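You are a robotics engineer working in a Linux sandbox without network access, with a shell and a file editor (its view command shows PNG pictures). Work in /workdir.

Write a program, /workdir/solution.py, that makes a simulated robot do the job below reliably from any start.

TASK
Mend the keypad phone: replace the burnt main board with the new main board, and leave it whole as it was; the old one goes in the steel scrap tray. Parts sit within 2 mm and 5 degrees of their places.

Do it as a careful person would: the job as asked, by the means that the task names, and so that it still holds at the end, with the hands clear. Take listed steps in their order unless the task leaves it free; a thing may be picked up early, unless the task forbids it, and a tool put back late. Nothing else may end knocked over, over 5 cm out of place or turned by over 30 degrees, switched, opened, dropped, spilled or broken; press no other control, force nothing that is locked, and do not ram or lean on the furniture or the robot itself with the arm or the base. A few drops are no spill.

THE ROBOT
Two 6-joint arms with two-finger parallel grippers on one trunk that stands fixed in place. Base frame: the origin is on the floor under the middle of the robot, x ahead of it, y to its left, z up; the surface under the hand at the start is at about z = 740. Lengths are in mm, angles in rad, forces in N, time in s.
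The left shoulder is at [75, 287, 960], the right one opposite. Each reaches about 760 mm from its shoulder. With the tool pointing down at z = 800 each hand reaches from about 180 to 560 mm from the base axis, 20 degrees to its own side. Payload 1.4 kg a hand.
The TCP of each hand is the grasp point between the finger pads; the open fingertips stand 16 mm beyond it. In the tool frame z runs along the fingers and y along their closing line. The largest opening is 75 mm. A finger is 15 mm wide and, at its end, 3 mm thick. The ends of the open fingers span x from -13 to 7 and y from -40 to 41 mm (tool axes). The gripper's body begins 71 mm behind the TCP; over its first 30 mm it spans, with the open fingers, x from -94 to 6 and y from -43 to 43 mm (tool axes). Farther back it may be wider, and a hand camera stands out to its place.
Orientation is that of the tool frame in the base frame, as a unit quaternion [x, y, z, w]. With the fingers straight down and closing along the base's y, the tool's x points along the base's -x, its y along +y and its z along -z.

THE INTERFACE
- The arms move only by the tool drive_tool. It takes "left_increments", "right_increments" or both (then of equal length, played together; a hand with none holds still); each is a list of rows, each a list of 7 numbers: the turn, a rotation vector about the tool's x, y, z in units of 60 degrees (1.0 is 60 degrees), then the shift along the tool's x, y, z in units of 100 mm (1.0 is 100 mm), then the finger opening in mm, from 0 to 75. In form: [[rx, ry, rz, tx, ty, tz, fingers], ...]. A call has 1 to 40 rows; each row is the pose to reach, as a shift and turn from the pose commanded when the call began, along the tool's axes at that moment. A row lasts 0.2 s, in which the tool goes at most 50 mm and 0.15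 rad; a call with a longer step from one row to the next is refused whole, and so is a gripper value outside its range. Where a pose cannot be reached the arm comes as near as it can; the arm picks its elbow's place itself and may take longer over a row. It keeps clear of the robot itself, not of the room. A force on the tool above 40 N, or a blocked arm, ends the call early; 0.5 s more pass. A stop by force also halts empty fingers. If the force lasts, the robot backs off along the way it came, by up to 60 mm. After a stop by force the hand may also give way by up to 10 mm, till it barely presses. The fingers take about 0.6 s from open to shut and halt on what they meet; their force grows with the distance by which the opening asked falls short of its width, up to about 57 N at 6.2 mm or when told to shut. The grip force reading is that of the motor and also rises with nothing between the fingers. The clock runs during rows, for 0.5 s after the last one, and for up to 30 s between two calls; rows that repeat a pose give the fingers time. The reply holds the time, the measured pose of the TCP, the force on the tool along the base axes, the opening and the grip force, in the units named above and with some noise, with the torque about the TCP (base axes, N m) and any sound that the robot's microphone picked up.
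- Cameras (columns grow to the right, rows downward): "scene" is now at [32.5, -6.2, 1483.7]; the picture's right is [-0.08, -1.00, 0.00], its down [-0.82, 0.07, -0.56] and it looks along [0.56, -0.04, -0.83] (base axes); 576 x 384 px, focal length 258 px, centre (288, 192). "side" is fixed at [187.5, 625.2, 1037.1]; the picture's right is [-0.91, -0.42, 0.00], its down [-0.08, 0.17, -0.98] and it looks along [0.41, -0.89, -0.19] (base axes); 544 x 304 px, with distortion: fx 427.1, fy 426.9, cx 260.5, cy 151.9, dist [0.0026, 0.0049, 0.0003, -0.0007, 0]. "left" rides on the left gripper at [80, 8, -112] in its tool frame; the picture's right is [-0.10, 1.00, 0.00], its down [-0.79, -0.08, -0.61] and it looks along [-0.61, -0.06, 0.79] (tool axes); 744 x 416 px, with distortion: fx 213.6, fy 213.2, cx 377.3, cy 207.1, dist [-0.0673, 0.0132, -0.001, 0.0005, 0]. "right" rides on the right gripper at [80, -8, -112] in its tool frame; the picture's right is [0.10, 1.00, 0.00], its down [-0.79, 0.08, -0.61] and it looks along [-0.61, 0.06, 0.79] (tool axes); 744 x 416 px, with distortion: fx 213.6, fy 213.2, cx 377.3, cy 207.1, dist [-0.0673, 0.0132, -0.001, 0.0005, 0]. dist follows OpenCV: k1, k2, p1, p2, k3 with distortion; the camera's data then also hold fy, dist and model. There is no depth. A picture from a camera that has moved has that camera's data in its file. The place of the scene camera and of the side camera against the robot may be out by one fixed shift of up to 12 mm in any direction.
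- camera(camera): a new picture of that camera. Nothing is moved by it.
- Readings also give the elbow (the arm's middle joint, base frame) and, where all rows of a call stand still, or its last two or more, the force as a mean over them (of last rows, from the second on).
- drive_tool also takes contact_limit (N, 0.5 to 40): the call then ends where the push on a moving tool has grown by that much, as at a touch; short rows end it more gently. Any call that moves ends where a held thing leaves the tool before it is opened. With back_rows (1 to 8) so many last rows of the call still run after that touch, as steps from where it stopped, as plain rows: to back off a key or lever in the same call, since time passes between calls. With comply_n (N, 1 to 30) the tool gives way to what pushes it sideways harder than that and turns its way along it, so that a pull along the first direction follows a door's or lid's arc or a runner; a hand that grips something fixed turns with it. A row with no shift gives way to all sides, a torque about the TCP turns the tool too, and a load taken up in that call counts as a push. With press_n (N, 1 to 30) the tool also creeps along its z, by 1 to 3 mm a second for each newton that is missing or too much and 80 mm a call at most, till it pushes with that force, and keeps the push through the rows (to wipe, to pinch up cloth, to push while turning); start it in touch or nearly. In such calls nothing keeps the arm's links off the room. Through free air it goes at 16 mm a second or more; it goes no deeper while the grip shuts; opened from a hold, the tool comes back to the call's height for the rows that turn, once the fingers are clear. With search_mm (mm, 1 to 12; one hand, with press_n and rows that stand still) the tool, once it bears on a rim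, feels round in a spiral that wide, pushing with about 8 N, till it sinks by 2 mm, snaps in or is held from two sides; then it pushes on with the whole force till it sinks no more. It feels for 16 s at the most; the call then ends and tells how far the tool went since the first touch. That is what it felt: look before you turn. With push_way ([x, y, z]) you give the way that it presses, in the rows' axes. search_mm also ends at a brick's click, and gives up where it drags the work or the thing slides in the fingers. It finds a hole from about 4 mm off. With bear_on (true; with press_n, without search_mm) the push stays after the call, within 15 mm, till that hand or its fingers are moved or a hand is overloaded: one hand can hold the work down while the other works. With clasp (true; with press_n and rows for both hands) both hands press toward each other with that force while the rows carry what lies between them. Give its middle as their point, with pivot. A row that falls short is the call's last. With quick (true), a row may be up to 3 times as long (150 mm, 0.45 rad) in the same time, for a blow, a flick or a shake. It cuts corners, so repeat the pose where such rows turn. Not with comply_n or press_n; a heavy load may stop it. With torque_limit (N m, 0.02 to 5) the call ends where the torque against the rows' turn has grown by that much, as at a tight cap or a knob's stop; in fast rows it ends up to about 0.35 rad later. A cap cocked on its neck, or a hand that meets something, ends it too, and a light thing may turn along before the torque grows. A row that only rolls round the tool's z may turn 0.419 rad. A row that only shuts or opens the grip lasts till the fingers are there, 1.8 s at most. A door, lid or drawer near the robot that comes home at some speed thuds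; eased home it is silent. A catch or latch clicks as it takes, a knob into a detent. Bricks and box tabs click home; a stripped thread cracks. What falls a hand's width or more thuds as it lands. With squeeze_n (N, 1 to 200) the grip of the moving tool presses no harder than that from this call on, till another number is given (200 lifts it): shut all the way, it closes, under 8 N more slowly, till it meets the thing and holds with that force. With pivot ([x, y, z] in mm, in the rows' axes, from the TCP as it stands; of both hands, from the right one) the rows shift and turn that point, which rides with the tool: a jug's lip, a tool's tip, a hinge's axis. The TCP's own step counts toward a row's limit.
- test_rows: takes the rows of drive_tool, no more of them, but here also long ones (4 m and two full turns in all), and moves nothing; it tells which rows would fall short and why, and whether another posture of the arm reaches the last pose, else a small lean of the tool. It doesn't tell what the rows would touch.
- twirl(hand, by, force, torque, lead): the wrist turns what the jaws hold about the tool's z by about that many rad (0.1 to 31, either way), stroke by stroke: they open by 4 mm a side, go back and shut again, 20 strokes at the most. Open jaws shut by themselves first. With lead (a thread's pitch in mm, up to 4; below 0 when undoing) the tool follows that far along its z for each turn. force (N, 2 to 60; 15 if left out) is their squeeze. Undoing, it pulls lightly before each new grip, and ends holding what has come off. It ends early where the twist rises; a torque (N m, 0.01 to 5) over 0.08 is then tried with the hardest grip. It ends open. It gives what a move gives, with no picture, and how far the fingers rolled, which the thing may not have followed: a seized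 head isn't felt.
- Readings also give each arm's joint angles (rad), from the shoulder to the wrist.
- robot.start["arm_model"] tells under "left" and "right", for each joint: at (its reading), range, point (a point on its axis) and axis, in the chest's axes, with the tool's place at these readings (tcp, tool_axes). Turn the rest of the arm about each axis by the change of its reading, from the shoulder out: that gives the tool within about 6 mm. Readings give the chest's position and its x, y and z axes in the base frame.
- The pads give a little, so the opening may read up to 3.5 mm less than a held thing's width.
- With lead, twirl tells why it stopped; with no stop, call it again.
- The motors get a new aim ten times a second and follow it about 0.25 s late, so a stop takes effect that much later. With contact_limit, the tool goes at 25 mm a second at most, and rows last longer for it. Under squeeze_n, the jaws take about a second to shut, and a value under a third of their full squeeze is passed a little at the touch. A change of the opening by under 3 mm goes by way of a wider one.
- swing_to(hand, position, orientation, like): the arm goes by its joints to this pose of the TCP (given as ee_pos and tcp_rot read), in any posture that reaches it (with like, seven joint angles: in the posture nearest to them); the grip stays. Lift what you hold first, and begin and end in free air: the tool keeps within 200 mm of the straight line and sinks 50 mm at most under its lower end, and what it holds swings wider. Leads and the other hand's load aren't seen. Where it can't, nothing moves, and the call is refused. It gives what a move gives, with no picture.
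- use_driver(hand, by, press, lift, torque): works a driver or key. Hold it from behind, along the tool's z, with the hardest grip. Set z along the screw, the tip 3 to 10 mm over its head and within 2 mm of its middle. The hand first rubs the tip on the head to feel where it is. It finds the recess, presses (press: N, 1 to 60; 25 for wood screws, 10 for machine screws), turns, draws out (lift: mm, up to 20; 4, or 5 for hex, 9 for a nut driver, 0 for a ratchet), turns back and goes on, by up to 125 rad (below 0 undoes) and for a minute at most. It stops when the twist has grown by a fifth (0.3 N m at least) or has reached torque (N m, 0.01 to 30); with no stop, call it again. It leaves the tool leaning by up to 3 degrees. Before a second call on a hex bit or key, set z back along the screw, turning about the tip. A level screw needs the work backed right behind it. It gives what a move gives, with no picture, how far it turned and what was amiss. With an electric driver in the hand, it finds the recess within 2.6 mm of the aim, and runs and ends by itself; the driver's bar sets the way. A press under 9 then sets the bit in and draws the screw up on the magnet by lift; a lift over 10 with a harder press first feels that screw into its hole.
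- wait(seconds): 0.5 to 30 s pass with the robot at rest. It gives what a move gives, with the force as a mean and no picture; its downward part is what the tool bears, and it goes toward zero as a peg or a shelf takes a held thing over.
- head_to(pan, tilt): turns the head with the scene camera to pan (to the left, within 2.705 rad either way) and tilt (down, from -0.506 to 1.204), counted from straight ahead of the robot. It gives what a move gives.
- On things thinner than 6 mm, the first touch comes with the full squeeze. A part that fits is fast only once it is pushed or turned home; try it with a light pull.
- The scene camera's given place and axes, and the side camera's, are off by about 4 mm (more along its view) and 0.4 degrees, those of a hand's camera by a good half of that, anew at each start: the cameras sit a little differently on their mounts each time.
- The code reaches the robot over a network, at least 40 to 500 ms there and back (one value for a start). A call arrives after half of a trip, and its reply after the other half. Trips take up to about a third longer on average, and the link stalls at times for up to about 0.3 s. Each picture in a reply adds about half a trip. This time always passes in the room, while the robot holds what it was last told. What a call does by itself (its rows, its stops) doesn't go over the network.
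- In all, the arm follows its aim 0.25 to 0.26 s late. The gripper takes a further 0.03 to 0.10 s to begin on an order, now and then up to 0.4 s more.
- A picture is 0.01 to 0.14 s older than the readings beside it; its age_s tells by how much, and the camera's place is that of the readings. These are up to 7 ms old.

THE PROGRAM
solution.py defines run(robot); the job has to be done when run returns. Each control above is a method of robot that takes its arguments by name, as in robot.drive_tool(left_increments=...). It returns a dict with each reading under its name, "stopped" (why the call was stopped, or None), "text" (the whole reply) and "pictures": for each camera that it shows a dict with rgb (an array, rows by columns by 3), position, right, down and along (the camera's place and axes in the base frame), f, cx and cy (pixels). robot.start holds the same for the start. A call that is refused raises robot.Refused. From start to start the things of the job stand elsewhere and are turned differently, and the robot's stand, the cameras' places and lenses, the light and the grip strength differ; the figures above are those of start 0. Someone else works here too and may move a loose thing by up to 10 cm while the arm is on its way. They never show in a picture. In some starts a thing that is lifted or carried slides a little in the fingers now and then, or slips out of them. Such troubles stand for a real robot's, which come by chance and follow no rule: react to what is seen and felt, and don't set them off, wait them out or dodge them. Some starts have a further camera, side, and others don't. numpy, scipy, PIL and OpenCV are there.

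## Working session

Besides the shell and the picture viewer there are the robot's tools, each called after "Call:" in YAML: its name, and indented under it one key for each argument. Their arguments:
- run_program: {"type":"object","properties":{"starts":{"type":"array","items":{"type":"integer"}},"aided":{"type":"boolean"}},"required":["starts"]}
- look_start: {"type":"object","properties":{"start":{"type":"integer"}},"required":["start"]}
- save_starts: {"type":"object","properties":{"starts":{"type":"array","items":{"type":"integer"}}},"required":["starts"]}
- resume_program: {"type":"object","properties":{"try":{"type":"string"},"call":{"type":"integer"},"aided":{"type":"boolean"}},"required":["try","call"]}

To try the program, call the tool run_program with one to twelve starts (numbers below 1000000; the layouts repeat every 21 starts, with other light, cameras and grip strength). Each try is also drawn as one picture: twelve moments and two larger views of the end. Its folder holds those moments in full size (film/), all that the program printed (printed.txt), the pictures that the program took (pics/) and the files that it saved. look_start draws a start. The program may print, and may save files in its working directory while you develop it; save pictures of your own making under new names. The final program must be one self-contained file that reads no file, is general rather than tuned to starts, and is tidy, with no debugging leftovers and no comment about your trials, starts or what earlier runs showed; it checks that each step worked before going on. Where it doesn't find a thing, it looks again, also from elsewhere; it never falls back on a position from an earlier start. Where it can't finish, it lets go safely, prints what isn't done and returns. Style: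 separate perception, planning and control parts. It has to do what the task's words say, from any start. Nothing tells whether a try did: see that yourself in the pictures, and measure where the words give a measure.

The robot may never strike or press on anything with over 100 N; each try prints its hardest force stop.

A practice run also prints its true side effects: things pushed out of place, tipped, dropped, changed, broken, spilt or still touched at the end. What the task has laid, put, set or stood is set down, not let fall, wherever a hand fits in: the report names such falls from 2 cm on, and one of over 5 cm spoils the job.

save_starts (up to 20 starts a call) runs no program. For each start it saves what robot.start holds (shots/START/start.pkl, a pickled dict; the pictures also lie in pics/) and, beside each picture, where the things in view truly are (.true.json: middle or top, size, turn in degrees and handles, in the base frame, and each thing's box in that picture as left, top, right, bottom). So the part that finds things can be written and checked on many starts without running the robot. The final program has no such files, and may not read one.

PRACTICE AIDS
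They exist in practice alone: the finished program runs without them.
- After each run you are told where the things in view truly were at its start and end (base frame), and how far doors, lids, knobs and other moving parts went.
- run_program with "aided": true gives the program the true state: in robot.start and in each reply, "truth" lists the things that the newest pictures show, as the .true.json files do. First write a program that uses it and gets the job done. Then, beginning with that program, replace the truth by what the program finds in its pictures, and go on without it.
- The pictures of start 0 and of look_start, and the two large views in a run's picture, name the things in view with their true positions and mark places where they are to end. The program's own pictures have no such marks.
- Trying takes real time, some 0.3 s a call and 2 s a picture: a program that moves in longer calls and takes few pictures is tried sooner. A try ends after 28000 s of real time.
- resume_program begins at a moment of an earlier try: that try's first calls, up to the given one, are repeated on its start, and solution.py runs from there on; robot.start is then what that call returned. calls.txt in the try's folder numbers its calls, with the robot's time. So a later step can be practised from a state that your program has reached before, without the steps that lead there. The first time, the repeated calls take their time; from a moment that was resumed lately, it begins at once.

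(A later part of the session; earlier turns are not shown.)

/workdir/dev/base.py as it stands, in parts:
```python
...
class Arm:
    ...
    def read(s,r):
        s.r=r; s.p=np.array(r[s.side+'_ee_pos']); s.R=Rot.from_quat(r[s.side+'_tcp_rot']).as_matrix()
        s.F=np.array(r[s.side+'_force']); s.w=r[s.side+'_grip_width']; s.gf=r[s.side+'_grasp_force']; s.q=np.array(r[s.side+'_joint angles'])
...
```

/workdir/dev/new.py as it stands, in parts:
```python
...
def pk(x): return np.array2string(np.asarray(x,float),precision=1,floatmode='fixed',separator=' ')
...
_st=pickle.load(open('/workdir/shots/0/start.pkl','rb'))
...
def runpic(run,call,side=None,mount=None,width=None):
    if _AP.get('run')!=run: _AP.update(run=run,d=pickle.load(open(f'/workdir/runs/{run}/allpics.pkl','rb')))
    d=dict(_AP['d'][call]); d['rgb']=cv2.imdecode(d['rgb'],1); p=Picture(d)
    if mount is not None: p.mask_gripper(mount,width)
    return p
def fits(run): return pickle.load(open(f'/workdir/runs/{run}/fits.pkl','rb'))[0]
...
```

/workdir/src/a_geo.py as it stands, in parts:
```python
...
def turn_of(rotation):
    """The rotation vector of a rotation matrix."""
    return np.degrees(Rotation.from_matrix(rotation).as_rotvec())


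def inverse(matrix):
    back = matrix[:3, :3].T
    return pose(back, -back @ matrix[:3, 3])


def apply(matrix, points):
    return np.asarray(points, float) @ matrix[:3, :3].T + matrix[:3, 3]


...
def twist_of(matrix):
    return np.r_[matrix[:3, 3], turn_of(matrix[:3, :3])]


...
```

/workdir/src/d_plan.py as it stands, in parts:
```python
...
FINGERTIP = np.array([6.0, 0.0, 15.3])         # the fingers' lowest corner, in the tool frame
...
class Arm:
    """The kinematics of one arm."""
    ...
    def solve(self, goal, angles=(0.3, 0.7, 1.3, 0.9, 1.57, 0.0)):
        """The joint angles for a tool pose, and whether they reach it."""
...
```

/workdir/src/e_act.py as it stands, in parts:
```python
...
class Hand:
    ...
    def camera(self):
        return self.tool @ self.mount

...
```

```bash
cd /workdir; sed -n 1,112p runs/022_start12/printed.txt | cut -c1-170; echo ...; sed -n 180,217p runs/022_start12/printed.txt | cut -c1-170
```

```text
    search COVER 0.72 [516.  67. 769.] -90 t0 | 0.58 [515.  67. 771.] 90 t0 | 0.52 [511.  67. 775.] -86 t0
    grip back cover left lean 25 ease 1.01
    search ? 0.86 [505.  63. 772.] 94 t2 | 0.85 [505.  63. 773.] -85 t2 | 0.27 [496.  67. 772.] 86 t2
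    search BOARD 0.68 [619. 245. 753.] -96 t0 | 0.42 [617. 228. 753.] 80 t0 | 0.41 [619. 249. 752.] 87 t0
    search TRAY 0.54 [ 522. -132.  745.] 89 t0 | 0.54 [ 522. -132.  745.] -90 t0 | 0.49 [519.  68. 745.] 91 t0
Done: find the phone, the new board and the tray
STATE 1 at call 6 t 17.0 pics 2
    grip back cover left lean 25 ease 1.01
  #8 pick JIG 0.77 j6.3/2.3 COV 1.00 j0.2/0.2 seat[0.0 0.0 0.0 0.0 0.0 0.0] tips[ 4.2 -1.1 37.4 39.9] T[507, 65, 776] -90/0
  #10 pick JIG 0.85 j1.9/0.4 COV 0.99 j0.5/0.2 seat[0.0 0.0 0.0 0.0 0.0 0.0] tips[-3.2 1.2 2.6 2.3] T[507, 65, 776] -90/0
   #12 t32 ['heard: pop']
  #13 lift COV 0.99 j1.9/0.2 JIG 0.88 j0.3/0.3 seat[-0.4 -1.8 22.0 -0.3 0.1 0.0] tips[-3.5 -0.1 2.9 2.6] T[505, 66, 798] -90/0
  #19 park COV 0.99 j1.3/0.4 at[397.7 85.5 738.8] y-91 t0.2 tips[-4.5 -3.2 31.6 31.0] T[388, 85, 746] -90/0
Done: take off the back cover
STATE 2 at call 20 t 43.1 pics 6
    grip battery left lean 30 ease 0.99
  #23 pick JIG 0.70 j1.3/0.4 BAT 1.00 j0.2/0.2 seat[-0.2 -0.0 -0.0 0.0 -0.1 0.1] tips[11.7 -1.2 42.5 43.0] T[507, 53, 777] -90/0
  #26 pick JIG 0.84 j1.1/0.2 BAT 0.92 j0.6/0.2 seat[ 0.3 -0.1 -0.4 0.0 0.1 0.1] tips[8.7 0.3 7.6 7.5] T[507, 53, 777] -90/0
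  #28 pick JIG 0.85 j0.1/0.1 BAT 0.92 j0.3/0.1 seat[ 0.6 -0.1 -0.4 0.1 0.2 0.1] tips[10.5 0.4 7.9 7.7] T[507, 53, 777] -90/0
  #30 pick JIG 0.84 j0.4/0.1 BAT 0.92 j0.2/0.1 seat[ 0.8 -0.2 -0.5 0.0 0.1 0.1] tips[10.6 -0.5 6.4 6.3] T[507, 53, 777] -90/0
  #33 lift BAT 0.99 j1.9/0.4 JIG 0.72 j0.6/0.1 seat[-1.1 -2.6 20.4 -0.8 -0.2 -0.0] tips[10.7 0.1 6.9 6.9] T[505, 54, 797] -90/1
  #39 park BAT 1.00 j2.8/0.3 at[406.8 -46.9 736.4] y-91 t0.5 tips[ 9.0 -2.7 32.1 32.1] T[399, -58, 743] -90/0
Done: take off the battery
STATE 3 at call 40 t 83.0 pics 12
    grip middle frame left lean 25 ease 1.01
  #43 pick JIG 0.81 j0.7/0.1 FRA 0.77 j1.6/1.2 seat[0.0 0.0 0.0 0.0 0.0 0.0] tips[-0.8 -1.0 38.9 39.1] T[507, 65, 775] -90/0
  #45 pick JIG 0.80 j0.7/0.3 FRA 0.75 j1.1/1.1 seat[0.0 0.0 0.0 0.0 0.0 0.0] tips[-1.7 -0.2 3.0 2.8] T[507, 65, 775] -90/0
  #47 pick JIG 0.82 j1.2/0.1 FRA 0.76 j1.2/0.9 seat[0.0 0.0 0.0 0.0 0.0 0.0] tips[-2.4 0.5 1.7 1.6] T[507, 65, 775] -90/0
   #49 t103 ['heard: pop']
  #50 lift FRA 0.93 j2.0/0.2 JIG 0.88 j0.4/0.2 seat[-1.5 -3.0 19.8 -0.5 0.1 -0.0] tips[-2.3 -0.0 2.0 1.9] T[504, 66, 795] -90/1
  #56 park FRA 0.96 j2.7/0.1 at[397.8 235.9 737.9] y-91 t0.4 tips[-2.6 -2.5 31.1 30.8] T[388, 233, 744] -90/0
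Done: take off the middle frame
STATE 4 at call 57 t 114.7 pics 17
    grip burnt board left lean 40 ease 0.95
  #60 pick JIG 0.92 j3.0/1.8 BOA 0.73 j0.7/0.7 seat[ 0.3 0.6 -0.3 0.6 -0.2 -0.3] tips[-45.6 -5.2 41.3 41.8] T[507, 65, 775] -90/0
  #64 pick JIG 0.95 j0.4/0.4 BOA 0.60 j0.5/0.2 seat[ 0.3 0.3 0.0 0.6 -0.1 -0.2] tips[-43.7 -3.4 4.6 4.6] T[507, 65, 775] -90/0
  #67 lift BOA 0.69 j1.4/0.4 JIG 0.93 j0.4/0.2 seat[-1.5 -3.2 21.0 -0.9 0.4 0.0] tips[-44.2 -3.1 4.5 4.5] T[504, 66, 796] -90/1
  #69 scrap BOA 0.66 j0.4/0.1 TRA 0.55 j1.7/1.0 at[ 521.3 -131.0 793.6] y-91 t0.3 tips[-44.3 -3.3 4.6 4.6] T[513, -132, 795] -90/0
  #75 scrap BOA 0.73 j3.0/0.3 at[ 525.8 -135.4 750.0] y-91 t0.5 tips[-46.3 -5.9 30.9 30.9] T[517, -136, 750] -90/0
  #75 scrap TRA 0.64 j5.7/0.5 at[ 519.7 -129.2 750.4] y89 t1.0 T[512, -130, 751] -90/0
Done: put the burnt board in the scrap tray
STATE 5 at call 76 t 154.7 pics 22
    grip new board left lean 30 ease 0.99
  #79 pick BOA 0.81 j0.9/1.1 at[618.9 244.8 753.2] y-96 t1.1 tips[-45.8 -3.6 42.2 41.9] T[609, 240, 758] -96/0
  #81 pick BOA 0.74 j0.9/0.2 at[619.0 243.9 753.1] y-96 t1.0 tips[-45.3 -2.5 5.0 5.1] T[609, 240, 758] -96/0
  #84 lift BOA 0.78 j1.2/0.8 at[616.8 244.4 774.7] y-96 t0.4 tips[-44.3 -3.4 4.3 4.5] T[607, 240, 780] -96/1
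  #87 install BOA 0.80 j0.0/0.1 JIG 0.94 j1.5/0.7 seat[ 1.7 -1.8 23.4 -1.0 -0.2 -0.4] tips[-44.3 -3.4 4.3 4.5] T[505, 63, 798] -91/1
  #90 line_up BOA 0.81 j0.1/0.2 JIG 0.94 j0.6/0.1 seat[ 0.2 0.3 8.1 0.1 -0.1 -0.1] tips[-44.3 -3.6 4.3 4.6] T[507, 65, 783] -90/0
  #92 install BOA 0.74 j0.1/0.0 JIG 0.92 j0.9/0.1 seat[-0.3 -0.1 -0.3 -0.4 0.2 0.2] tips[-44.3 -3.5 4.2 4.5] T[507, 65, 774] -90/0
  #96 install JIG 0.94 j1.2/0.1 BOA 0.80 j0.1/0.2 seat[-0.3 -0.0 -0.3 -0.6 0.1 0.1] tips[-45.4 -6.0 30.5 30.8] T[507, 65, 775] -90/0
Done: fit the new board
STATE 6 at call 97 t 196.3 pics 29
    grip middle frame left lean 25 ease 1.01
  #99 pick FRA 0.97 j0.6/0.1 at[397.8 236.5 737.8] y-91 t0.4 tips[-0.2 1.4 39.0 39.2] T[388, 233, 744] -90/0
  #101 pick FRA 0.90 j0.8/0.2 at[397.4 235.9 737.6] y-91 t0.2 tips[-2.3 -0.5 2.0 2.1] T[388, 233, 744] -90/0
  #104 lift FRA 0.91 j1.8/0.5 at[393.8 235.9 762.6] y-91 t0.5 tips[-2.5 -0.1 1.8 2.2] T[384, 233, 769] -90/0
  #107 install FRA 0.88 j0.1/0.1 JIG 0.89 j0.8/0.3 seat[ 0.8 0.7 32.3 0.1 -0.3 -0.1] tips[-2.3 -0.0 1.7 2.2] T[508, 64, 807] -90/0
  #111 line_up FRA 0.89 j0.3/0.2 JIG 0.89 j0.6/0.2 seat[ 2.1 0.4 10.1 0.0 0.3 -0.1] tips[-2.1 0.1 1.5 2.1] T[508, 62, 785] -90/0
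  #113 line_up FRA 0.87 j0.0/0.1 JIG 0.88 j0.3/0.0 seat[ 1.6 0.6 10.5 -0.0 0.2 -0.0] tips[-2.1 0.1 1.5 2.1] T[508, 63, 785] -90/0
  #115 line_up FRA 0.90 j0.1/0.1 JIG 0.86 j1.1/0.2 seat[ 1.4 0.0 9.5 -0.2 0.2 0.2] tips[-2.2 0.1 1.5 2.2] T[507, 63, 784] -90/0
  #117 install FRA 0.82 j0.8/0.4 JIG 0.83 j1.4/0.2 seat[2.9 1.8 4.6 0.9 0.1 0.1] tips[-2.8 -0.1 2.2 2.5] T[509, 62, 780] -90/1
  #120 line_up FRA 0.88 j0.4/0.3 JIG 0.86 j0.7/0.0 seat[ 1.5 0.5 10.2 -0.1 0.1 -0.1] tips[-2.4 0.0 1.9 2.3] T[508, 63, 785] -90/0
  #122 line_up FRA 0.90 j0.1/0.0 JIG 0.88 j0.7/0.1 seat[ 0.5 -0.4 8.4 -0.2 0.2 0.1] tips[-2.4 0.0 1.8 2.3] T[507, 64, 783] -90/0
  #124 install FRA 0.83 j0.6/0.2 JIG 0.84 j1.5/0.2 seat[ 2.6 1.3 4.5 0.4 0.2 -0.0] tips[-2.8 -0.0 2.3 2.5] T[508, 63, 780] -90/0
  #127 line_up FRA 0.90 j0.5/0.3 JIG 0.86 j0.8/0.2 seat[ 1.0 0.6 10.0 -0.2 0.2 0.0] tips[-2.4 0.0 1.9 2.3] T[508, 64, 785] -90/1
   #128 t272 ['heard: snap']
  #129 install FRA 0.75 j1.6/1.1 JIG 0.83 j0.5/0.2 seat[-1.6 0.2 0.0 0.3 -0.5 0.0] tips[-0.9 -0.1 1.7 1.6] T[507, 65, 775] -90/0
  #133 install JIG 0.80 j1.5/0.2 FRA 0.72 j1.1/1.0 seat[-0.8 0.1 -0.6 0.9 -1.3 -0.0] tips[-1.4 -1.3 29.1 28.0] T[507, 65, 775] -90/0
Done: fit the middle frame
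STATE 7 at call 134 t 278.6 pics 43
    grip battery left lean 30 ease 0.99
  #136 pick BAT 1.00 j1.5/0.3 at[407.4 -45.7 735.9] y-91 t0.6 tips[12.7 0.3 46.4 46.9] T[399, -58, 743] -90/0
  #138 pick BAT 1.00 j0.7/0.2 at[408.0 -45.8 736.2] y-91 t0.6 tips[10.7 -1.0 6.1 6.2] T[399, -58, 743] -90/0
  #141 lift BAT 1.00 j2.2/0.1 at[404.1 -44.1 758.2] y-91 t0.9 tips[10.3 0.0 6.2 6.3] T[395, -56, 765] -90/1
  #144 install BAT 0.95 j0.3/0.1 JIG 0.66 j0.9/0.4 seat[ 0.5 -0.1 30.6 0.2 0.3 0.4] tips[10.6 0.0 6.0 6.2] T[507, 52, 807] -90/1
  #148 line_up BAT 0.94 j0.1/0.1 JIG 0.74 j1.3/0.2 seat[ 1.2 -0.4 9.0 -0.2 0.2 0.1] tips[10.6 0.0 5.9 6.2] T[507, 51, 786] -90/0
  #150 line_up BAT 0.96 j0.1/0.1 JIG 0.77 j1.3/0.2 seat[ 0.3 1.4 10.9 -0.4 -0.0 0.1] tips[10.7 0.0 5.9 6.1] T[509, 52, 787] -90/1
  #152 line_up BAT 0.95 j0.0/0.1 JIG 0.76 j0.8/0.3 seat[ 0.4 0.8 10.7 -0.0 0.3 0.4] tips[10.7 0.0 5.9 6.1] T[508, 52, 787] -89/1
  #154 install BAT 0.99 j0.0/0.1 JIG 0.80 j1.0/0.1 seat[ 3.2 2.2 4.6 0.1 -0.3 0.1] tips[10.7 0.0 5.8 6.2] T[509, 49, 781] -90/0
  #157 line_up BAT 0.97 j0.0/0.1 JIG 0.76 j1.1/0.1 seat[ 0.7 -0.5 10.3 -0.1 0.1 0.2] tips[10.7 0.0 5.8 6.1] T[507, 51, 787] -90/0
  #159 install BAT 0.99 j0.0/0.1 JIG 0.83 j1.1/0.1 seat[ 2.2 2.7 4.7 0.0 -0.3 0.2] tips[10.7 0.0 5.9 6.2] T[510, 50, 781] -90/0
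  #162 line_up BAT 0.96 j0.0/0.1 JIG 0.76 j0.7/0.1 seat[ 1.3 0.8 9.6 -0.1 -0.0 0.1] tips[10.7 0.0 5.8 6.1] T[508, 51, 786] -90/0
  #164 line_up BAT 0.97 j0.0/0.0 JIG 0.74 j0.4/0.1 seat[ 1.8 -0.0 10.5 0.0 0.1 0.1] tips[10.7 0.0 5.8 6.1] T[507, 50, 787] -90/0
  #167 line_up BAT 0.96 j0.0/0.0 JIG 0.76 j0.6/0.1 seat[ 1.5 -0.0 9.6 -0.2 0.1 0.2] tips[10.7 0.0 5.9 6.1] T[507, 51, 786] -90/0
  #169 install BAT 1.00 j0.1/0.1 JIG 0.80 j1.1/0.2 seat[ 2.8 1.7 4.8 -0.2 -0.3 -0.1] tips[10.6 0.0 5.9 6.2] T[509, 50, 781] -90/0
  #172 line_up BAT 0.96 j0.0/0.1 JIG 0.76 j0.6/0.1 seat[ 1.9 0.7 10.9 -0.1 -0.0 0.1] tips[10.7 0.0 5.9 6.2] T[508, 50, 787] -90/1
  #174 line_up BAT 0.95 j0.1/0.0 JIG 0.77 j0.5/0.2 seat[ 0.6 1.2 10.6 -0.1 0.4 0.3] tips[10.7 0.0 5.8 6.1] T[508, 51, 787] -90/1
  #176 install BAT 0.99 j0.1/0.0 JIG 0.81 j1.1/0.2 seat[ 2.3 1.4 4.8 -0.1 -0.3 0.1] tips[10.6 0.0 5.9 6.2] T[508, 50, 781] -90/0
  #179 line_up BAT 0.95 j0.0/0.1 JIG 0.77 j0.9/0.2 seat[ 0.8 1.2 10.3 -0.0 0.2 0.3] tips[10.7 0.0 5.9 6.2] T[508, 51, 787] -89/1
  #181 line_up BAT 0.97 j0.0/0.1 JIG 0.74 j0.4/0.1 seat[ 2.0 0.8 11.4 -0.1 0.2 0.1] tips[10.7 0.0 5.8 6.1] T[508, 50, 788] -90/1
  #183 line_up BAT 0.96 j0.1/0.0 JIG 0.75 j0.9/0.1 seat[ 0.7 1.3 11.4 -0.1 0.2 0.4] tips[10.8 0.0 5.8 6.1] T[508, 51, 788] -89/1
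  #185 install BAT 0.99 j0.1/0.1 JIG 0.78 j1.1/0.2 seat[ 3.1 1.2 4.7 -0.3 -0.3 -0.0] tips[10.7 0.0 5.8 6.2] T[508, 49, 781] -90/0
  #188 line_up BAT 0.96 j0.0/0.1 JIG 0.77 j0.9/0.4 seat[1.1 0.1 9.9 0.3 0.3 0.2] tips[10.7 0.0 5.8 6.2] T[507, 51, 786] -90/1
  #190 install BAT 0.99 j0.1/0.0 JIG 0.79 j0.8/0.3 seat[ 1.5 1.8 4.7 -0.2 -0.3 0.1] tips[10.6 0.0 5.9 6.2] T[509, 51, 781] -90/0
  #193 line_up BAT 0.97 j0.1/0.1 JIG 0.77 j0.7/0.3 seat[ 1.4 0.5 11.7 0.2 0.1 0.2] tips[10.7 0.0 5.8 6.2] T[507, 51, 788] -90/1
  #196 line_up BAT 0.97 j0.0/0.0 JIG 0.76 j0.3/0.1 seat[ 1.8 -0.3 10.5 0.0 0.1 0.1] tips[10.7 0.0 5.8 6.2] T[507, 50, 787] -90/1
  #198 line_up BAT 0.96 j0.1/0.0 JIG 0.77 j0.4/0.1 seat[ 1.0 -0.2 10.4 -0.3 0.2 0.2] tips[10.7 0.0 5.8 6.1] T[507, 51, 787] -90/1
  #200 install BAT 0.99 j0.1/0.0 JIG 0.78 j0.8/0.2 seat[ 3.1 1.1 4.3 -0.1 -0.5 0.1] tips[10.7 0.0 5.8 6.1] T[508, 49, 781] -90/0
  #203 line_up BAT 0.96 j0.0/0.1 JIG 0.78 j0.9/0.1 seat[ 0.6 -0.5 10.3 0.2 0.2 0.1] tips[10.7 0.0 5.8 6.1] T[507, 52, 787] -90/0
  #205 install BAT 1.00 j0.1/0.1 JIG 0.79 j1.0/0.3 seat[ 3.0 1.0 4.5 -0.3 -0.4 -0.1] tips[10.7 0.0 5.8 6.2] T[508, 49, 781] -90/0
  #208 line_up BAT 0.97 j0.1/0.1 JIG 0.75 j0.8/0.2 seat[ 1.9 1.0 11.5 0.2 -0.0 0.1] tips[10.7 0.0 5.8 6.2] T[508, 50, 788] -90/1
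  #210 line_up BAT 0.95 j0.0/0.0 JIG 0.76 j1.0/0.1 seat[ 0.2 1.0 9.8 -0.3 -0.0 0.3] tips[10.7 0.0 5.8 6.2] T[508, 52, 786] -90/0
  #212 install BAT 0.99 j0.0/0.0 JIG 0.80 j0.9/0.1 seat[ 2.0 2.2 4.5 0.2 -0.3 0.3] tips[10.6 0.0 5.8 6.2] T[509, 50, 781] -89/0
  #215 line_up BAT 0.96 j0.1/0.1 JIG 0.76 j1.4/0.1 seat[ 1.7 -0.9 10.1 -0.1 -0.0 0.1] tips[10.7 0.0 5.8 6.1] T[506, 50, 787] -90/0
  #217 line_up BAT 0.97 j0.0/0.1 JIG 0.79 j0.4/0.1 seat[ 1.0 0.3 8.8 -0.3 0.1 0.1] tips[10.7 0.0 5.8 6.1] T[507, 51, 785] -90/1
  #219 install BAT 1.00 j0.0/0.0 JIG 0.82 j1.2/0.1 seat[ 2.2 2.3 4.7 0.1 -0.4 0.1] tips[10.7 0.0 5.8 6.2] T[509, 50, 781] -90/0
Setback: the battery does not go into its seat.
    search BATTERY 0.92 [408. -47. 736.] -90 t1 | 0.86 [411. -49. 733.] -94 t5 | 0.73 [408. -72. 737.] 88 t4
    search BATTERY 0.61 [389. -35. 764.] -89 t8 | 0.38 [387. -59. 778.] 92 t5 | 0.25 [394. -34. 771.] -110 t4
    grip battery left lean 30 ease 0.99
  #231 pick BAT 1.00 j1.2/0.4 at[408.0 -46.9 737.3] y-91 t1.1 tips[12.7 -0.2 42.4 42.5] T[398, -60, 743] -90/0
  #233 pick BAT 1.00 j0.8/0.4 at[407.7 -47.3 737.8] y-91 t0.7 tips[10.2 0.3 5.9 5.8] T[398, -60, 743] -90/0
...
  #407 line_up BAT 0.96 j0.0/0.0 JIG 0.78 j0.9/0.1 seat[ 2.0 -0.3 10.5 -0.1 0.0 0.2] tips[9.7 0.0 7.2 7.0] T[507, 50, 787] -90/0
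  #409 line_up BAT 0.97 j0.0/0.1 JIG 0.78 j0.5/0.1 seat[ 0.4 0.0 8.7 -0.2 0.3 0.2] tips[9.7 0.0 7.2 7.0] T[507, 52, 785] -90/1
  #411 install BAT 1.00 j0.1/0.1 JIG 0.80 j1.1/0.1 seat[ 3.0 1.6 4.6 0.1 -0.3 -0.1] tips[9.7 0.0 7.2 7.0] T[509, 49, 781] -90/0
  #415 line_up BAT 0.97 j0.1/0.1 JIG 0.77 j0.8/0.1 seat[ 1.7 0.2 10.8 -0.1 -0.0 0.0] tips[9.7 0.0 7.2 7.0] T[507, 50, 787] -90/0
  #417 line_up BAT 0.97 j0.0/0.0 JIG 0.80 j0.4/0.1 seat[ 1.6 0.8 10.7 -0.0 0.0 0.3] tips[ 9.8 -0.0 7.2 7.0] T[508, 50, 787] -90/0
  #419 line_up BAT 0.96 j0.0/0.0 JIG 0.79 j1.1/0.1 seat[ 1.7 1.2 10.5 -0.1 0.2 0.1] tips[ 9.7 -0.0 7.2 7.0] T[508, 50, 787] -90/1
  #421 install BAT 1.00 j0.1/0.0 JIG 0.81 j1.6/0.3 seat[ 3.4 1.2 4.8 -0.2 -0.3 -0.1] tips[ 9.7 -0.0 7.2 7.0] T[508, 49, 781] -90/0
Setback: the battery does not go into its seat.
    search BATTERY 0.91 [408. -46. 736.] -90 t1 | 0.84 [411. -48. 733.] -94 t5 | 0.72 [408. -69. 737.] 88 t4
    search BATTERY 0.61 [389. -33. 764.] -89 t8 | 0.40 [387. -57. 778.] 92 t5 | 0.25 [394. -33. 770.] -110 t4
    grip battery left lean 30 ease 0.99
  #433 pick BAT 0.01 j0.3/0.1 at[408.4 -45.7 736.3] y-90 t1.4 tips[11.9 -0.1 43.6 43.8] T[302, -33, 743] -89/0
Setback: the battery is not where it was.
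    search BATTERY 1.00 [311. -19. 737.] -90 t2 | 0.68 [311. -43. 738.] 89 t4 | 0.46 [310. -26. 740.] 90 t5
    search BATTERY 0.97 [311. -18. 740.] -89 t1 | 0.68 [310. -42. 740.] 90 t4 | 0.39 [307. -17. 757.] -179 t6
    grip battery left lean 30 ease 0.99
  #441 pick BAT 1.00 j2.2/1.1 at[310.5 -20.6 737.8] y-90 t0.6 tips[10.3 -0.2 42.3 42.7] T[302, -33, 743] -89/0
  #443 pick BAT 1.00 j0.7/0.3 at[310.3 -21.0 737.2] y-90 t0.4 tips[9.7 0.1 7.5 7.6] T[302, -33, 743] -89/0
  #445 pick BAT 1.00 j0.3/0.2 at[310.3 -21.3 737.1] y-90 t0.5 tips[ 9.8 -0.8 6.3 6.4] T[302, -33, 743] -89/0
  #448 lift BAT 1.00 j1.7/0.1 at[307.2 -19.4 760.7] y-90 t0.7 tips[ 9.4 -0.0 6.6 6.7] T[299, -30, 766] -89/1
  #451 install BAT 0.96 j0.1/0.1 JIG 0.71 j0.6/0.3 seat[ 0.3 -1.3 29.7 0.5 0.5 0.2] tips[9.5 0.0 6.6 6.6] T[506, 52, 806] -90/1
  #454 line_up BAT 0.97 j0.1/0.1 JIG 0.76 j0.8/0.2 seat[ 0.3 0.6 10.6 -0.2 0.2 0.3] tips[ 9.6 -0.0 6.5 6.6] T[508, 52, 787] -90/1
  #456 install BAT 0.93 j0.1/0.1 JIG 0.79 j1.4/0.3 seat[-0.5 -0.2 0.5 -0.5 0.3 -0.0] tips[ 9.5 -0.0 6.5 6.7] T[507, 53, 777] -90/0
  #460 install JIG 0.71 j0.8/0.3 BAT 0.99 j0.2/0.4 seat[-0.5 -0.1 0.4 -0.3 -0.0 0.0] tips[ 9.0 -2.8 32.4 32.3] T[507, 53, 777] -90/0
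Done: fit the battery
STATE 8 at call 461 t 1048.3 pics 163
    grip back cover left lean 25 ease 1.01
  #463 pick COV 0.99 j0.6/0.2 at[397.8 85.9 738.4] y-91 t0.1 tips[ 0.8 0.4 41.1 41.4] T[388, 85, 746] -90/0
  #465 pick COV 0.99 j0.5/0.3 at[398.1 86.3 738.3] y-90 t0.1 tips[-1.6 -1.9 2.5 2.2] T[388, 85, 746] -90/0
  #468 lift COV 0.99 j2.6/0.1 at[393.7 87.2 763.6] y-91 t0.1 tips[-1.7 -0.1 2.8 2.3] T[384, 86, 771] -90/0
  #471 install COV 0.99 j0.2/0.0 JIG 0.90 j2.3/0.3 seat[ 5.5 -1.6 31.1 0.2 0.1 0.1] tips[-1.5 -0.1 2.7 2.1] T[506, 59, 807] -90/0
  #474 line_up COV 0.99 j0.0/0.1 JIG 0.86 j1.6/0.2 seat[ 0.4 0.8 12.8 -0.1 0.2 0.3] tips[-1.5 -0.1 2.6 2.2] T[508, 65, 789] -90/0
   #475 t1080 ['heard: snap']
  #476 install COV 0.99 j0.1/0.3 JIG 0.85 j0.2/0.3 seat[ 0.2 0.1 -0.1 -0.1 0.1 -0.1] tips[-1.6 -0.1 2.7 2.1] T[507, 65, 776] -90/0
  #480 install JIG 0.86 j0.8/0.3 COV 1.00 j0.3/0.3 seat[ 0.2 -0.1 0.1 -0.2 -0.2 -0.2] tips[-2.6 -3.4 29.2 28.1] T[507, 65, 776] -90/0
Done: fit the back cover
STATE 9 at call 481 t 1087.0 pics 170
END t 1092.9 calls 483 pics 170 real 1543 cpu 60
```

```bash
cd /workdir; cat > tmp/s1.py <<'E'
exec(open('dev/new.py').read())
arms={s:Arm(_st,s) for s in('left','right')}
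for run in ('022_start0','022_start1','022_start12'):
    F,S=pickle.load(open(f'runs/{run}/fits.pkl','rb'))
    G={}
    for n,f,ff,side,cmd,rd,trim,ang,w,sq in S:
        if f=='settle':
            a=arms[side]; qc=a.solve(cmd,ang)[0]; qr=a.solve(rd,ang)[0]
            G.setdefault((side,ff),[]).append(np.r_[(qr-qc)*1000,apply(rd,FINGERTIP)-apply(cmd,FINGERTIP)])
    for k,v in G.items(): print(run,k,len(v),'mean',pk(np.mean(v,0)),'sd',pk(np.std(v,0)))
F,S=pickle.load(open(f'runs/022_start12/fits.pkl','rb'))
for n,f,ff,side,cmd,rd,trim,ang,w,sq in S:
    if 145<n<200: print(n,f,pk(apply(cmd,FINGERTIP)),pk(apply(rd,FINGERTIP)),pk(trim))
E
python3 tmp/s1.py
```

```text
022_start0 ('right', 'pick') 12 mean [ 0.2  1.1  1.0 -1.2  1.6  1.3 -0.2 -0.4 -0.8] sd [1.3 1.6 4.2 4.0 1.3 1.8 0.4 0.7 0.9]
022_start0 ('left', 'pick') 1 mean [-0.4  0.3 -0.2  0.4 -0.4 -5.2 -0.0  0.4 -0.2] sd [0.0 0.0 0.0 0.0 0.0 0.0 0.0 0.0 0.0]
022_start0 ('left', 'line_up') 1 mean [-1.4  2.7 -7.8  7.6 -1.3 -1.4  0.5  0.4  0.4] sd [0.0 0.0 0.0 0.0 0.0 0.0 0.0 0.0 0.0]
022_start0 ('right', 'line_up') 5 mean [ 0.6  0.9 -2.0  3.5  1.6  0.7 -0.4 -0.2  0.0] sd [0.4 1.6 2.5 2.6 1.2 1.1 0.1 0.3 0.4]
022_start1 ('left', 'pick') 13 mean [-0.4  0.1  0.8 -0.5  0.6  0.2 -0.1  0.4 -0.2] sd [1.0 2.5 2.4 3.1 1.6 2.3 0.5 0.3 1.0]
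022_start1 ('right', 'pick') 1 mean [ 0.6 -0.8  0.3  4.1 -1.5 -1.0 -1.1 -0.2 -0.0] sd [0.0 0.0 0.0 0.0 0.0 0.0 0.0 0.0 0.0]
022_start1 ('left', 'line_up') 10 mean [-0.1  0.5  4.6 -3.4  1.5  2.6 -0.6  0.6 -1.5] sd [1.1 1.9 3.4 3.6 1.3 1.5 0.6 0.5 0.8]
022_start12 ('left', 'pick') 19 mean [ 1.0 -1.8  4.5 -2.3  0.1  0.2 -0.9 -0.0 -0.2] sd [1.0 2.0 3.5 3.3 1.6 1.7 0.6 0.5 0.7]
022_start12 ('left', 'line_up') 98 mean [ 1.1 -2.7  7.3 -2.3  1.2  1.5 -1.5  0.2 -0.7] sd [0.9 2.4 4.9 4.1 1.5 1.8 0.5 0.5 1.0]
146 settle [504.3  54.4 788.2] [501.7  54.3 786.6] [ 0.7 -0.3  0.6]
147 settle [505.1  54.5 788.6] [502.9  54.2 787.0] [ 1.5 -0.1  1.0]
149 settle [506.0  55.4 788.3] [504.8  55.5 788.3] [ 1.5 -0.1  1.0]
151 settle [505.2  54.2 788.6] [503.9  54.3 788.0] [ 1.5 -0.1  1.0]
153 ease_in [497.5  59.4 767.1] [505.1  52.7 781.3] [ 1.5 -0.1  1.0]
155 go [505.3  51.3 795.6] [502.3  52.3 789.6] [ 1.5 -0.1  1.0]
156 settle [504.6  54.3 788.0] [502.8  54.6 787.8] [ 1.5 -0.1  1.0]
158 ease_in [497.9  59.8 767.4] [505.4  53.4 781.6] [ 1.5 -0.1  1.0]
160 go [506.1  52.1 795.5] [502.9  53.7 788.7] [ 1.5 -0.1  1.0]
161 settle [504.8  54.2 787.7] [503.9  54.0 787.0] [ 1.5 -0.1  1.0]
163 settle [504.9  53.8 788.3] [503.6  53.8 788.2] [ 1.5 -0.1  1.0]
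165 settle [505.1  54.1 788.3] [502.6  54.8 785.5] [ 1.5 -0.1  1.0]
166 settle [505.6  53.9 789.0] [503.2  53.8 787.4] [ 1.9 -0.4  1.7]
168 ease_in [498.3  59.6 768.1] [504.8  52.9 781.9] [ 1.9 -0.4  1.7]
170 go [505.4  51.9 795.7] [502.4  53.9 789.2] [ 1.9 -0.4  1.7]
171 settle [505.6  54.3 788.6] [504.1  53.8 788.2] [ 1.9 -0.4  1.7]
173 settle [505.6  53.9 789.0] [504.6  54.7 787.9] [ 1.9 -0.4  1.7]
175 ease_in [498.1  59.6 768.0] [504.4  53.3 781.6] [ 1.9 -0.4  1.7]
177 go [505.0  52.1 795.4] [502.3  53.6 788.5] [ 1.9 -0.4  1.7]
178 settle [505.4  54.0 788.4] [504.5  54.8 787.8] [ 1.9 -0.4  1.7]
180 settle [505.8  53.9 789.2] [504.7  54.7 788.5] [ 1.9 -0.4  1.7]
182 settle [505.7  54.3 789.2] [504.5  54.4 788.9] [ 1.9 -0.4  1.7]
184 ease_in [498.1  59.3 768.0] [504.3  52.3 781.5] [ 1.9 -0.4  1.7]
186 go [504.4  51.0 795.4] [500.6  52.7 788.6] [ 1.9 -0.4  1.7]
187 settle [505.0  53.7 788.4] [502.8  54.2 787.1] [ 1.9 -0.4  1.7]
189 ease_in [498.3  59.9 767.8] [504.5  54.0 781.5] [ 1.9 -0.4  1.7]
191 go [505.0  52.8 795.5] [502.3  55.0 788.9] [ 1.9 -0.4  1.7]
192 settle [505.1  53.8 788.5] [503.9  54.2 789.2] [ 1.9 -0.4  1.7]
194 settle [505.6  53.9 789.1] [505.0  54.1 788.8] [ 1.9 -0.4  1.7]
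195 settle [505.1  53.9 788.6] [503.0  54.0 787.6] [ 1.4 -0.3  1.2]
197 settle [505.1  54.2 788.8] [503.0  54.4 787.8] [ 1.4 -0.3  1.2]
199 ease_in [497.4  59.8 767.6] [503.8  52.5 781.3] [ 1.4 -0.3  1.2]
```

```bash
cd /workdir; cat > tmp/s2.py <<'E'
exec(open('dev/new.py').read())
for run in ('022_start0','022_start1','022_start12'):
    F,S=pickle.load(open(f'runs/{run}/fits.pkl','rb')); P=pickle.load(open(f'runs/{run}/allpics.pkl','rb'))
    st=pickle.load(open(f'runs/{run}/state1.pkl','rb')); G={}
    for n,f,ff,side,cmd,rd,trim,ang,w,sq in S:
        if n+1 in P and any(x['call']==n+1 for x in F):
            p=runpic(run,n+1); r2=p.camera@inverse(st['hands'][side]['given_mount'])
            d=np.r_[apply(r2,FINGERTIP)-apply(rd,FINGERTIP),turn_of(r2[:3,:3]@rd[:3,:3].T)]
            G.setdefault((side,f),[]).append(d)
            if run=='022_start12' and 145<n<185: print(n,f,pk(d),P[n+1].get('age_s'))
    for k,v in G.items(): print(run,k,len(v),'mean',pk(np.mean(v,0)),'sd',pk(np.std(v,0)))
E
python3 tmp/s2.py; sed -n 145,156p runs/022_start12/calls.txt | cut -c1-150
```

```text
022_start0 ('right', 'go') 25 mean [ 0.3  0.3  0.3 -0.0  0.1  0.0] sd [0.2 0.2 0.2 0.0 0.1 0.1]
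022_start0 ('right', 'settle') 12 mean [ 0.3  0.4  0.2 -0.0  0.1  0.0] sd [0.1 0.2 0.2 0.1 0.0 0.1]
022_start0 ('left', 'go') 4 mean [ 0.2 -0.2  0.3 -0.0 -0.0 -0.0] sd [0.1 0.2 0.1 0.0 0.1 0.0]
022_start0 ('left', 'settle') 2 mean [-0.2 -0.5  0.7 -0.1  0.0  0.0] sd [0.3 0.3 0.2 0.0 0.0 0.1]
022_start0 ('left', 'ease_in') 1 mean [ 0.4 -0.0  0.3 -0.0 -0.0  0.0] sd [0.0 0.0 0.0 0.0 0.0 0.0]
022_start0 ('right', 'ease_in') 5 mean [ 0.3  0.2  0.3 -0.0  0.1  0.0] sd [0.2 0.4 0.2 0.1 0.1 0.0]
022_start1 ('left', 'go') 25 mean [ 0.6 -0.6  0.2 -0.0 -0.1  0.0] sd [0.3 0.3 0.2 0.0 0.1 0.0]
022_start1 ('left', 'settle') 14 mean [ 0.6 -0.7  0.2 -0.0 -0.1 -0.0] sd [0.3 0.3 0.2 0.0 0.1 0.0]
022_start1 ('right', 'go') 4 mean [0.2 0.1 0.4 0.0 0.0 0.0] sd [0.1 0.2 0.1 0.0 0.0 0.1]
022_start1 ('right', 'settle') 1 mean [0.2 0.1 0.3 0.0 0.0 0.0] sd [0.0 0.0 0.0 0.0 0.0 0.0]
022_start1 ('left', 'ease_in') 6 mean [ 0.6 -0.6  0.2 -0.0 -0.1 -0.0] sd [0.3 0.4 0.2 0.0 0.0 0.1]
147 settle [ 1.2  0.0  0.3 -0.0  0.1  0.3] 0.053
149 settle [ 0.4 -1.5  1.2 -0.0  0.0  0.0] 0.028
151 settle [ 0.4 -1.2  1.1 -0.0  0.0  0.1] 0.028
153 ease_in [ 0.2 -1.4  1.3 -0.1 -0.0  0.0] 0.023
156 settle [ 0.6 -1.4  1.2  0.0  0.1 -0.0] 0.039
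158 ease_in [ 0.7 -1.3  0.9 -0.1 -0.1  0.1] 0.037
161 settle [ 0.4 -1.4  0.9 -0.1 -0.0  0.1] 0.028
163 settle [ 0.1 -1.4  0.6 -0.1  0.0  0.0] 0.056
166 settle [ 0.6 -1.3  0.9 -0.1 -0.0 -0.0] 0.028
168 ease_in [ 0.6 -1.0  0.8  0.0  0.1  0.0] 0.026
171 settle [ 0.3 -1.5  1.0 -0.0 -0.1  0.1] 0.044
173 settle [ 0.3 -1.4  1.2 -0.1 -0.1  0.1] 0.048
175 ease_in [ 0.6 -1.2  0.9  0.0 -0.1  0.1] 0.033
178 settle [ 0.7 -1.3  1.0  0.0 -0.0  0.0] 0.034
180 settle [-0.2 -2.1  1.3 -0.1 -0.0 -0.0] 0.042
182 settle [ 0.4 -1.4  1.1 -0.1 -0.0  0.1] 0.036
184 ease_in [ 0.1 -1.4  0.9  0.1  0.0 -0.0] 0.031
022_start12 ('left', 'go') 39 mean [ 0.5 -1.0  0.9 -0.0  0.0  0.1] sd [0.2 0.6 0.2 0.0 0.0 0.0]
022_start12 ('left', 'settle') 89 mean [ 0.4 -1.4  1.0 -0.0 -0.0  0.1] sd [0.3 0.5 0.2 0.0 0.1 0.1]
022_start12 ('left', 'ease_in') 36 mean [ 0.4 -1.3  1.0 -0.0 -0.0  0.1] sd [0.2 0.3 0.2 0.0 0.1 0.0]
145 301.0 s drive_tool
146 305.1 s drive_tool
147 309.3 s drive_tool
148 309.5 s camera
149 314.1 s drive_tool
150 314.3 s camera
151 318.8 s drive_tool
152 319.1 s camera
153 323.7 s drive_tool
154 324.0 s camera
155 326.6 s drive_tool
156 330.7 s drive_tool
```

```bash
cd /workdir; cat > tmp/s2.py <<'E'
exec(open('dev/new.py').read())
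for run in ('022_start0','022_start1','022_start12'):
    F,S=pickle.load(open(f'runs/{run}/fits.pkl','rb')); P=pickle.load(open(f'runs/{run}/allpics.pkl','rb'))
    st=pickle.load(open(f'runs/{run}/state1.pkl','rb')); G={}
    for s in('left','right'): print(run,s,'given',twist_of(st['hands'][s]['given_mount']))
    for n,f,ff,side,cmd,rd,trim,ang,w,sq in S:
        if n+1 in P and any(x['call']==n+1 for x in F):
            p=runpic(run,n+1); r2=p.camera@inverse(st['hands'][side]['given_mount'])
            d=twist_of(inverse(rd)@r2)
            G.setdefault((side,f),[]).append(d)
            if run=='022_start12' and (n<140) and f=='go': print(n,f,d,pk(rd[:3,3]),pk(ang))
    for k,v in G.items(): print(run,k,len(v),'mean',np.mean(v,0),'sd',np.std(v,0))
print(P[148].keys()); print({k:v for k,v in P[148].items() if k!='rgb'})
print({k:v for k,v in _st.items() if k.startswith('left')}); print({k:v for k,v in _st['pictures']['left'].items() if k!='rgb'})
E
python3 tmp/s2.py
```

```text
022_start0 left given [  79.94    7.47 -112.29  -28.39  -31.3    91.77]
022_start0 right given [  79.59   -7.49 -112.06  -30.59  -27.73   81.12]
022_start0 ('right', 'go') 25 mean [-0.37 -0.24 -0.12 -0.05  0.03 -0.01] sd [0.22 0.21 0.14 0.07 0.05 0.07]
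022_start0 ('right', 'settle') 12 mean [-0.46 -0.27 -0.03 -0.06  0.01 -0.01] sd [0.23 0.15 0.14 0.04 0.06 0.06]
022_start0 ('left', 'go') 4 mean [-0.3  -0.23 -0.16  0.03 -0.01  0.01] sd [0.14 0.17 0.07 0.03 0.05 0.05]
022_start0 ('left', 'settle') 2 mean [-0.23 -0.53 -0.64  0.04 -0.   -0.04] sd [0.2  0.36 0.32 0.02 0.02 0.08]
022_start0 ('left', 'ease_in') 1 mean [-0.45  0.   -0.05  0.   -0.04 -0.03] sd [0. 0. 0. 0. 0. 0.]
022_start0 ('right', 'ease_in') 5 mean [-0.35 -0.32 -0.17 -0.05  0.02  0.02] sd [0.4  0.18 0.29 0.04 0.05 0.04]
022_start1 left given [  79.31    7.09 -112.39  -28.45  -31.41   91.69]
022_start1 right given [  79.86   -7.39 -112.21  -30.56  -27.83   81.05]
022_start1 ('left', 'go') 25 mean [-0.58  0.61  0.27 -0.07 -0.02  0.05] sd [0.25 0.32 0.18 0.05 0.04 0.04]
022_start1 ('left', 'settle') 14 mean [-0.62  0.61  0.27 -0.07 -0.02  0.05] sd [0.31 0.31 0.25 0.06 0.05 0.04]
022_start1 ('right', 'go') 4 mean [-0.41  0.04 -0.23 -0.02  0.01 -0.03] sd [0.09 0.19 0.11 0.05 0.03 0.04]
022_start1 ('right', 'settle') 1 mean [-0.3   0.08 -0.13 -0.03  0.05 -0.03] sd [0. 0. 0. 0. 0. 0.]
022_start1 ('left', 'ease_in') 6 mean [-0.63  0.63  0.2  -0.04 -0.04  0.06] sd [0.32 0.22 0.17 0.06 0.03 0.05]
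022_start12 left given [  80.29    7.33 -111.96  -28.38  -31.43   91.77]
022_start12 right given [  79.54   -6.84 -112.54  -30.44  -27.71   81.05]
7 go [-1.68  0.34 -0.21 -0.13 -0.03 -0.09] [502.9  65.3 826.7] [ 0.4  0.9  1.2  0.9  1.2 -1.0]
12 go [-1.81  0.68 -0.7  -0.02 -0.02 -0.04] [501.6  71.8 813.0] [ 0.4  0.9  1.1  0.9  1.2 -1.0]
18 go [-1.5  -0.01 -0.19  0.01 -0.01 -0.09] [382.4  91.1 788.9] [ 0.5  0.6  1.9  0.5  1.2 -0.9]
22 go [-1.9   0.12 -0.32 -0.13 -0.07 -0.09] [503.2  59.3 830.9] [ 0.4  0.9  1.1  0.9  1.1 -1.0]
32 go [-1.9   0.48 -0.05 -0.06 -0.08 -0.1 ] [501.6  59.5 815.6] [ 0.4  0.9  1.1  0.9  1.1 -1.0]
38 go [-1.66  0.27  0.01 -0.11 -0.04 -0.1 ] [392.0 -52.6 787.5] [ 0.7  0.8  1.5  0.5  1.2 -0.7]
42 go [-1.63  0.39 -0.47  0.03 -0.12 -0.08] [503.3  69.7 827.4] [ 0.4  0.9  1.1  1.0  1.2 -1.0]
49 go [-1.88  0.52 -0.05  0.01 -0.06  0.01] [500.9  72.0 810.6] [ 0.4  0.9  1.1  0.9  1.2 -1.0]
55 go [-1.63  0.42 -0.26  0.   -0.09 -0.13] [382.5 239.4 787.5] [ 0.1  0.5  2.1  0.6  1.1 -1.4]
59 go [-0.96  0.21 -0.46 -0.09 -0.02 -0.07] [497.2 106.6 827.3] [0.5 0.6 1.8 0.1 1.9 0.5]
66 go [-0.81 -0.02 -0.36 -0.08  0.05 -0.06] [496.5 107.8 812.1] [0.5 0.6 1.9 0.1 1.9 0.5]
68 go [-0.85 -0.24 -0.94 -0.07 -0.01  0.01] [504.5 -90.9 813.7] [0.8 1.1 0.9 0.6 2.0 0.8]
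74 go [-1.05 -0.11 -0.66 -0.1  -0.05 -0.1 ] [506.2 -93.1 796.4] [0.8 1.1 0.9 0.6 2.0 0.8]
78 go [-0.82 -0.08 -0.52 -0.03  0.05 -0.04] [608.3 285.6 813.0] [0.0 0.9 1.2 0.5 1.5 0.0]
83 go [-0.66  0.45 -0.44 -0.01  0.07 -0.04] [606.5 283.7 796.5] [0.0 0.9 1.2 0.5 1.5 0.0]
86 go [-0.96 -0.01 -0.71 -0.09 -0.07 -0.1 ] [500.5 105.7 814.7] [0.4 0.7 1.6 0.4 1.8 0.5]
95 go [-0.65 -0.2  -0.68 -0.04  0.02 -0.1 ] [499.1 107.8 817.8] [0.4 0.7 1.6 0.4 1.8 0.5]
98 go [-1.66  0.34 -0.11 -0.12 -0.02 -0.08] [386.2 237.8 795.7] [ 0.1  0.4  2.1  0.6  1.1 -1.4]
103 go [-1.66  0.24 -0.25 -0.02  0.06 -0.06] [381.3 239.4 783.3] [ 0.1  0.5  2.1  0.6  1.1 -1.4]
106 go [-1.81  0.22 -0.24 -0.    0.05 -0.12] [504.1  69.3 822.6] [ 0.4  0.9  1.1  0.9  1.2 -1.0]
132 go [-1.79  0.26 -0.31 -0.08 -0.03  0.  ] [502.2  70.8 816.8] [ 0.4  0.9  1.1  0.9  1.2 -1.0]
135 go [-1.68  0.27 -0.17 -0.07 -0.01 -0.04] [394.8 -55.4 801.4] [ 0.7  0.8  1.5  0.5  1.2 -0.7]
022_start12 ('left', 'go') 39 mean [-1.49  0.26 -0.29 -0.04 -0.03 -0.07] sd [0.36 0.22 0.22 0.05 0.05 0.04]
022_start12 ('left', 'settle') 89 mean [-1.7   0.26 -0.17 -0.04 -0.03 -0.06] sd [0.36 0.29 0.23 0.05 0.05 0.06]
022_start12 ('left', 'ease_in') 36 mean [-1.62  0.2  -0.21 -0.04 -0.03 -0.06] sd [0.32 0.24 0.23 0.06 0.05 0.04]
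dict_keys(['position', 'right', 'down', 'along', 'f', 'cx', 'cy', 'fy', 'dist', 'model', 'age_s', 'rgb'])
{'position': array([505.1, 182.9, 859.5]), 'right': array([ 1.  , -0.01, -0.  ]), 'down': array([-0.  , -0.37,  0.93]), 'along': array([-0.01, -0.93, -0.37]), 'f': 213.6, 'cx': 377.3, 'cy': 207.1, 'fy': 213.2, 'dist': array([-0.07,  0.01, -0.  ,  0.  ,  0.  ]), 'model': 'radial', 'age_s': 0.053}
{'left_ee_pos': [257.7, 88.4, 1022.5], 'left_tcp_rot': [0.001, 1.0, -0.003, -0.001], 'left_force': [-0.6, -0.1, -0.5], 'left_torque': [0.01, 0.0, 0.01], 'left_grip_width': 74.9, 'left_grasp_force': 0.0, 'left_joint angles': [0.716, 0.199, 0.0, 1.435, 1.504, 1.566, 0.714], 'left_elbow': [117.0, 252.0, 1216.9]}
{'position': array([ 178. ,   96.7, 1134.9]), 'right': array([ 0.1 ,  0.99, -0.01]), 'down': array([ 0.79, -0.07,  0.61]), 'along': array([ 0.61, -0.07, -0.79]), 'f': 213.6, 'cx': 377.3, 'cy': 207.1, 'fy': 213.2, 'dist': array([-0.07,  0.01, -0.  ,  0.  ,  0.  ]), 'model': 'radial', 'age_s': 0.078}
```

```bash
cd /workdir
cat > tmp/s3.py <<'E'
exec(open('dev/new.py').read())
for run in ('022_start0','022_start1','022_start12'):
    F=fits(run); J={f['call']:f for f in F if f['shape']=='JIG'}
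    for f in F:
        if f['shape'] in('BOARD','BATTERY') and f['call'] in J:
            t=twist_of(inverse(J[f['call']]['pose'])@f['pose'])
            if abs(t[2])<1.5 and np.abs(t[:2]).max()<4: print(run,f['call'],f['side'][0],f['shape'][:3],f['where'],'%.2f %.2f'%(f['score'],J[f['call']]['score']),pk(t),'w%.0f'%f['width'],'cam',pk(inverse(J[f['call']]['pose'])[:3,3]))
E
python3 tmp/s3.py
```

```text
022_start0 26 r BAT pick 0.84 0.99 [ 0.3 -0.1  0.2  0.1 -0.0 -0.0] w45 cam [131.2   7.8 125.6]
022_start0 28 r BAT pick 0.84 0.94 [-0.2  0.1 -0.5 -0.0 -0.4 -0.1] w45 cam [136.1   7.5  89.7]
022_start0 57 r BOA pick 0.72 0.96 [ 0.2  0.5 -0.4  0.2 -0.1 -0.1] w34 cam [ -33.4 -123.2  122.4]
022_start0 59 r BOA pick 0.62 0.95 [ 0.2  0.4 -0.2  0.5 -0.1 -0.1] w34 cam [ -37.3 -122.7   85.7]
022_start0 90 l BOA install 0.70 0.82 [ 0.1  0.5 -0.0  0.6 -0.2 -0.0] w17 cam [ -51.6 -134.9   68.0]
022_start0 94 l BOA install 0.75 0.90 [ 0.1  0.4 -0.1  0.7  0.0 -0.2] w34 cam [ -52.9 -136.8   93.8]
022_start0 131 r BAT install 0.82 0.94 [-0.1  0.4 -0.6 -0.2 -0.7 -0.1] w33 cam [133.7   7.6  91.1]
022_start0 135 r BAT install 0.85 0.99 [ 0.4  0.2  0.1 -0.2 -0.1 -0.1] w46 cam [134.7   5.2 117.1]
022_start1 24 l BAT pick 0.99 0.72 [-0.3 -0.1 -0.2  0.0  0.0  0.1] w46 cam [-121.3    6.7  101.5]
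022_start1 27 l BAT pick 0.93 0.81 [ 0.1 -0.0 -0.2  0.2 -0.4  0.3] w46 cam [-123.0    8.5   65.7]
022_start1 59 r BOA pick 0.67 0.83 [ 0.3  0.4 -0.3  0.3  0.0  0.0] w34 cam [ -37.3 -135.2  102.3]
022_start1 61 r BOA pick 0.58 0.78 [ 0.4  0.2  0.0  0.6 -0.1 -0.1] w34 cam [ -37.8 -134.5   66.8]
022_start1 90 l BOA install 0.74 0.91 [ 0.0  0.1  0.1  0.2 -0.1 -0.2] w17 cam [ -52.1 -112.6   94.0]
022_start1 94 l BOA install 0.76 0.93 [-0.1 -0.3  0.1  0.4  0.2  0.0] w34 cam [ -52.1 -113.3  120.9]
022_start1 129 l BAT install 0.96 0.80 [-0.1 -0.2 -0.2 -0.5 -0.4  0.1] w33 cam [-120.8    7.1   66.9]
022_start1 133 l BAT install 0.98 0.68 [-0.2 -0.0 -0.2 -0.3 -0.3  0.3] w46 cam [-120.8    5.3   93.2]
022_start12 23 l BAT pick 1.00 0.70 [-0.2 -0.0 -0.0  0.0 -0.1  0.1] w46 cam [-118.7    4.4  118.8]
022_start12 26 l BAT pick 0.92 0.84 [ 0.3 -0.1 -0.4  0.0  0.1  0.1] w46 cam [-121.4    6.7   82.6]
022_start12 28 l BAT pick 0.92 0.85 [ 0.6 -0.1 -0.4  0.1  0.2  0.1] w46 cam [-119.4    7.5   82.7]
022_start12 30 l BAT pick 0.92 0.84 [ 0.8 -0.2 -0.5  0.0  0.1  0.1] w46 cam [-118.9    6.5   81.3]
022_start12 60 l BOA pick 0.73 0.92 [ 0.3  0.6 -0.3  0.6 -0.2 -0.3] w34 cam [ -49.8 -146.7   91.9]
022_start12 64 l BOA pick 0.60 0.95 [ 0.3  0.3  0.0  0.6 -0.1 -0.2] w34 cam [ -51.1 -144.8   55.4]
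022_start12 92 l BOA install 0.74 0.92 [ 0.0  0.2 -0.3  0.2  0.1  0.1] w17 cam [ -50.0 -133.8   79.7]
022_start12 96 l BOA install 0.80 0.94 [-0.0  0.2 -0.3 -0.0  0.0 -0.0] w34 cam [ -51.0 -135.9  106.4]
022_start12 456 l BAT install 0.93 0.79 [ 0.3 -0.3 -0.0 -0.4  0.4  0.0] w33 cam [-119.9    7.1   83.0]
022_start12 460 l BAT install 0.99 0.71 [ 0.3 -0.2 -0.2 -0.2  0.1  0.1] w46 cam [-120.3    4.5  108.8]
```

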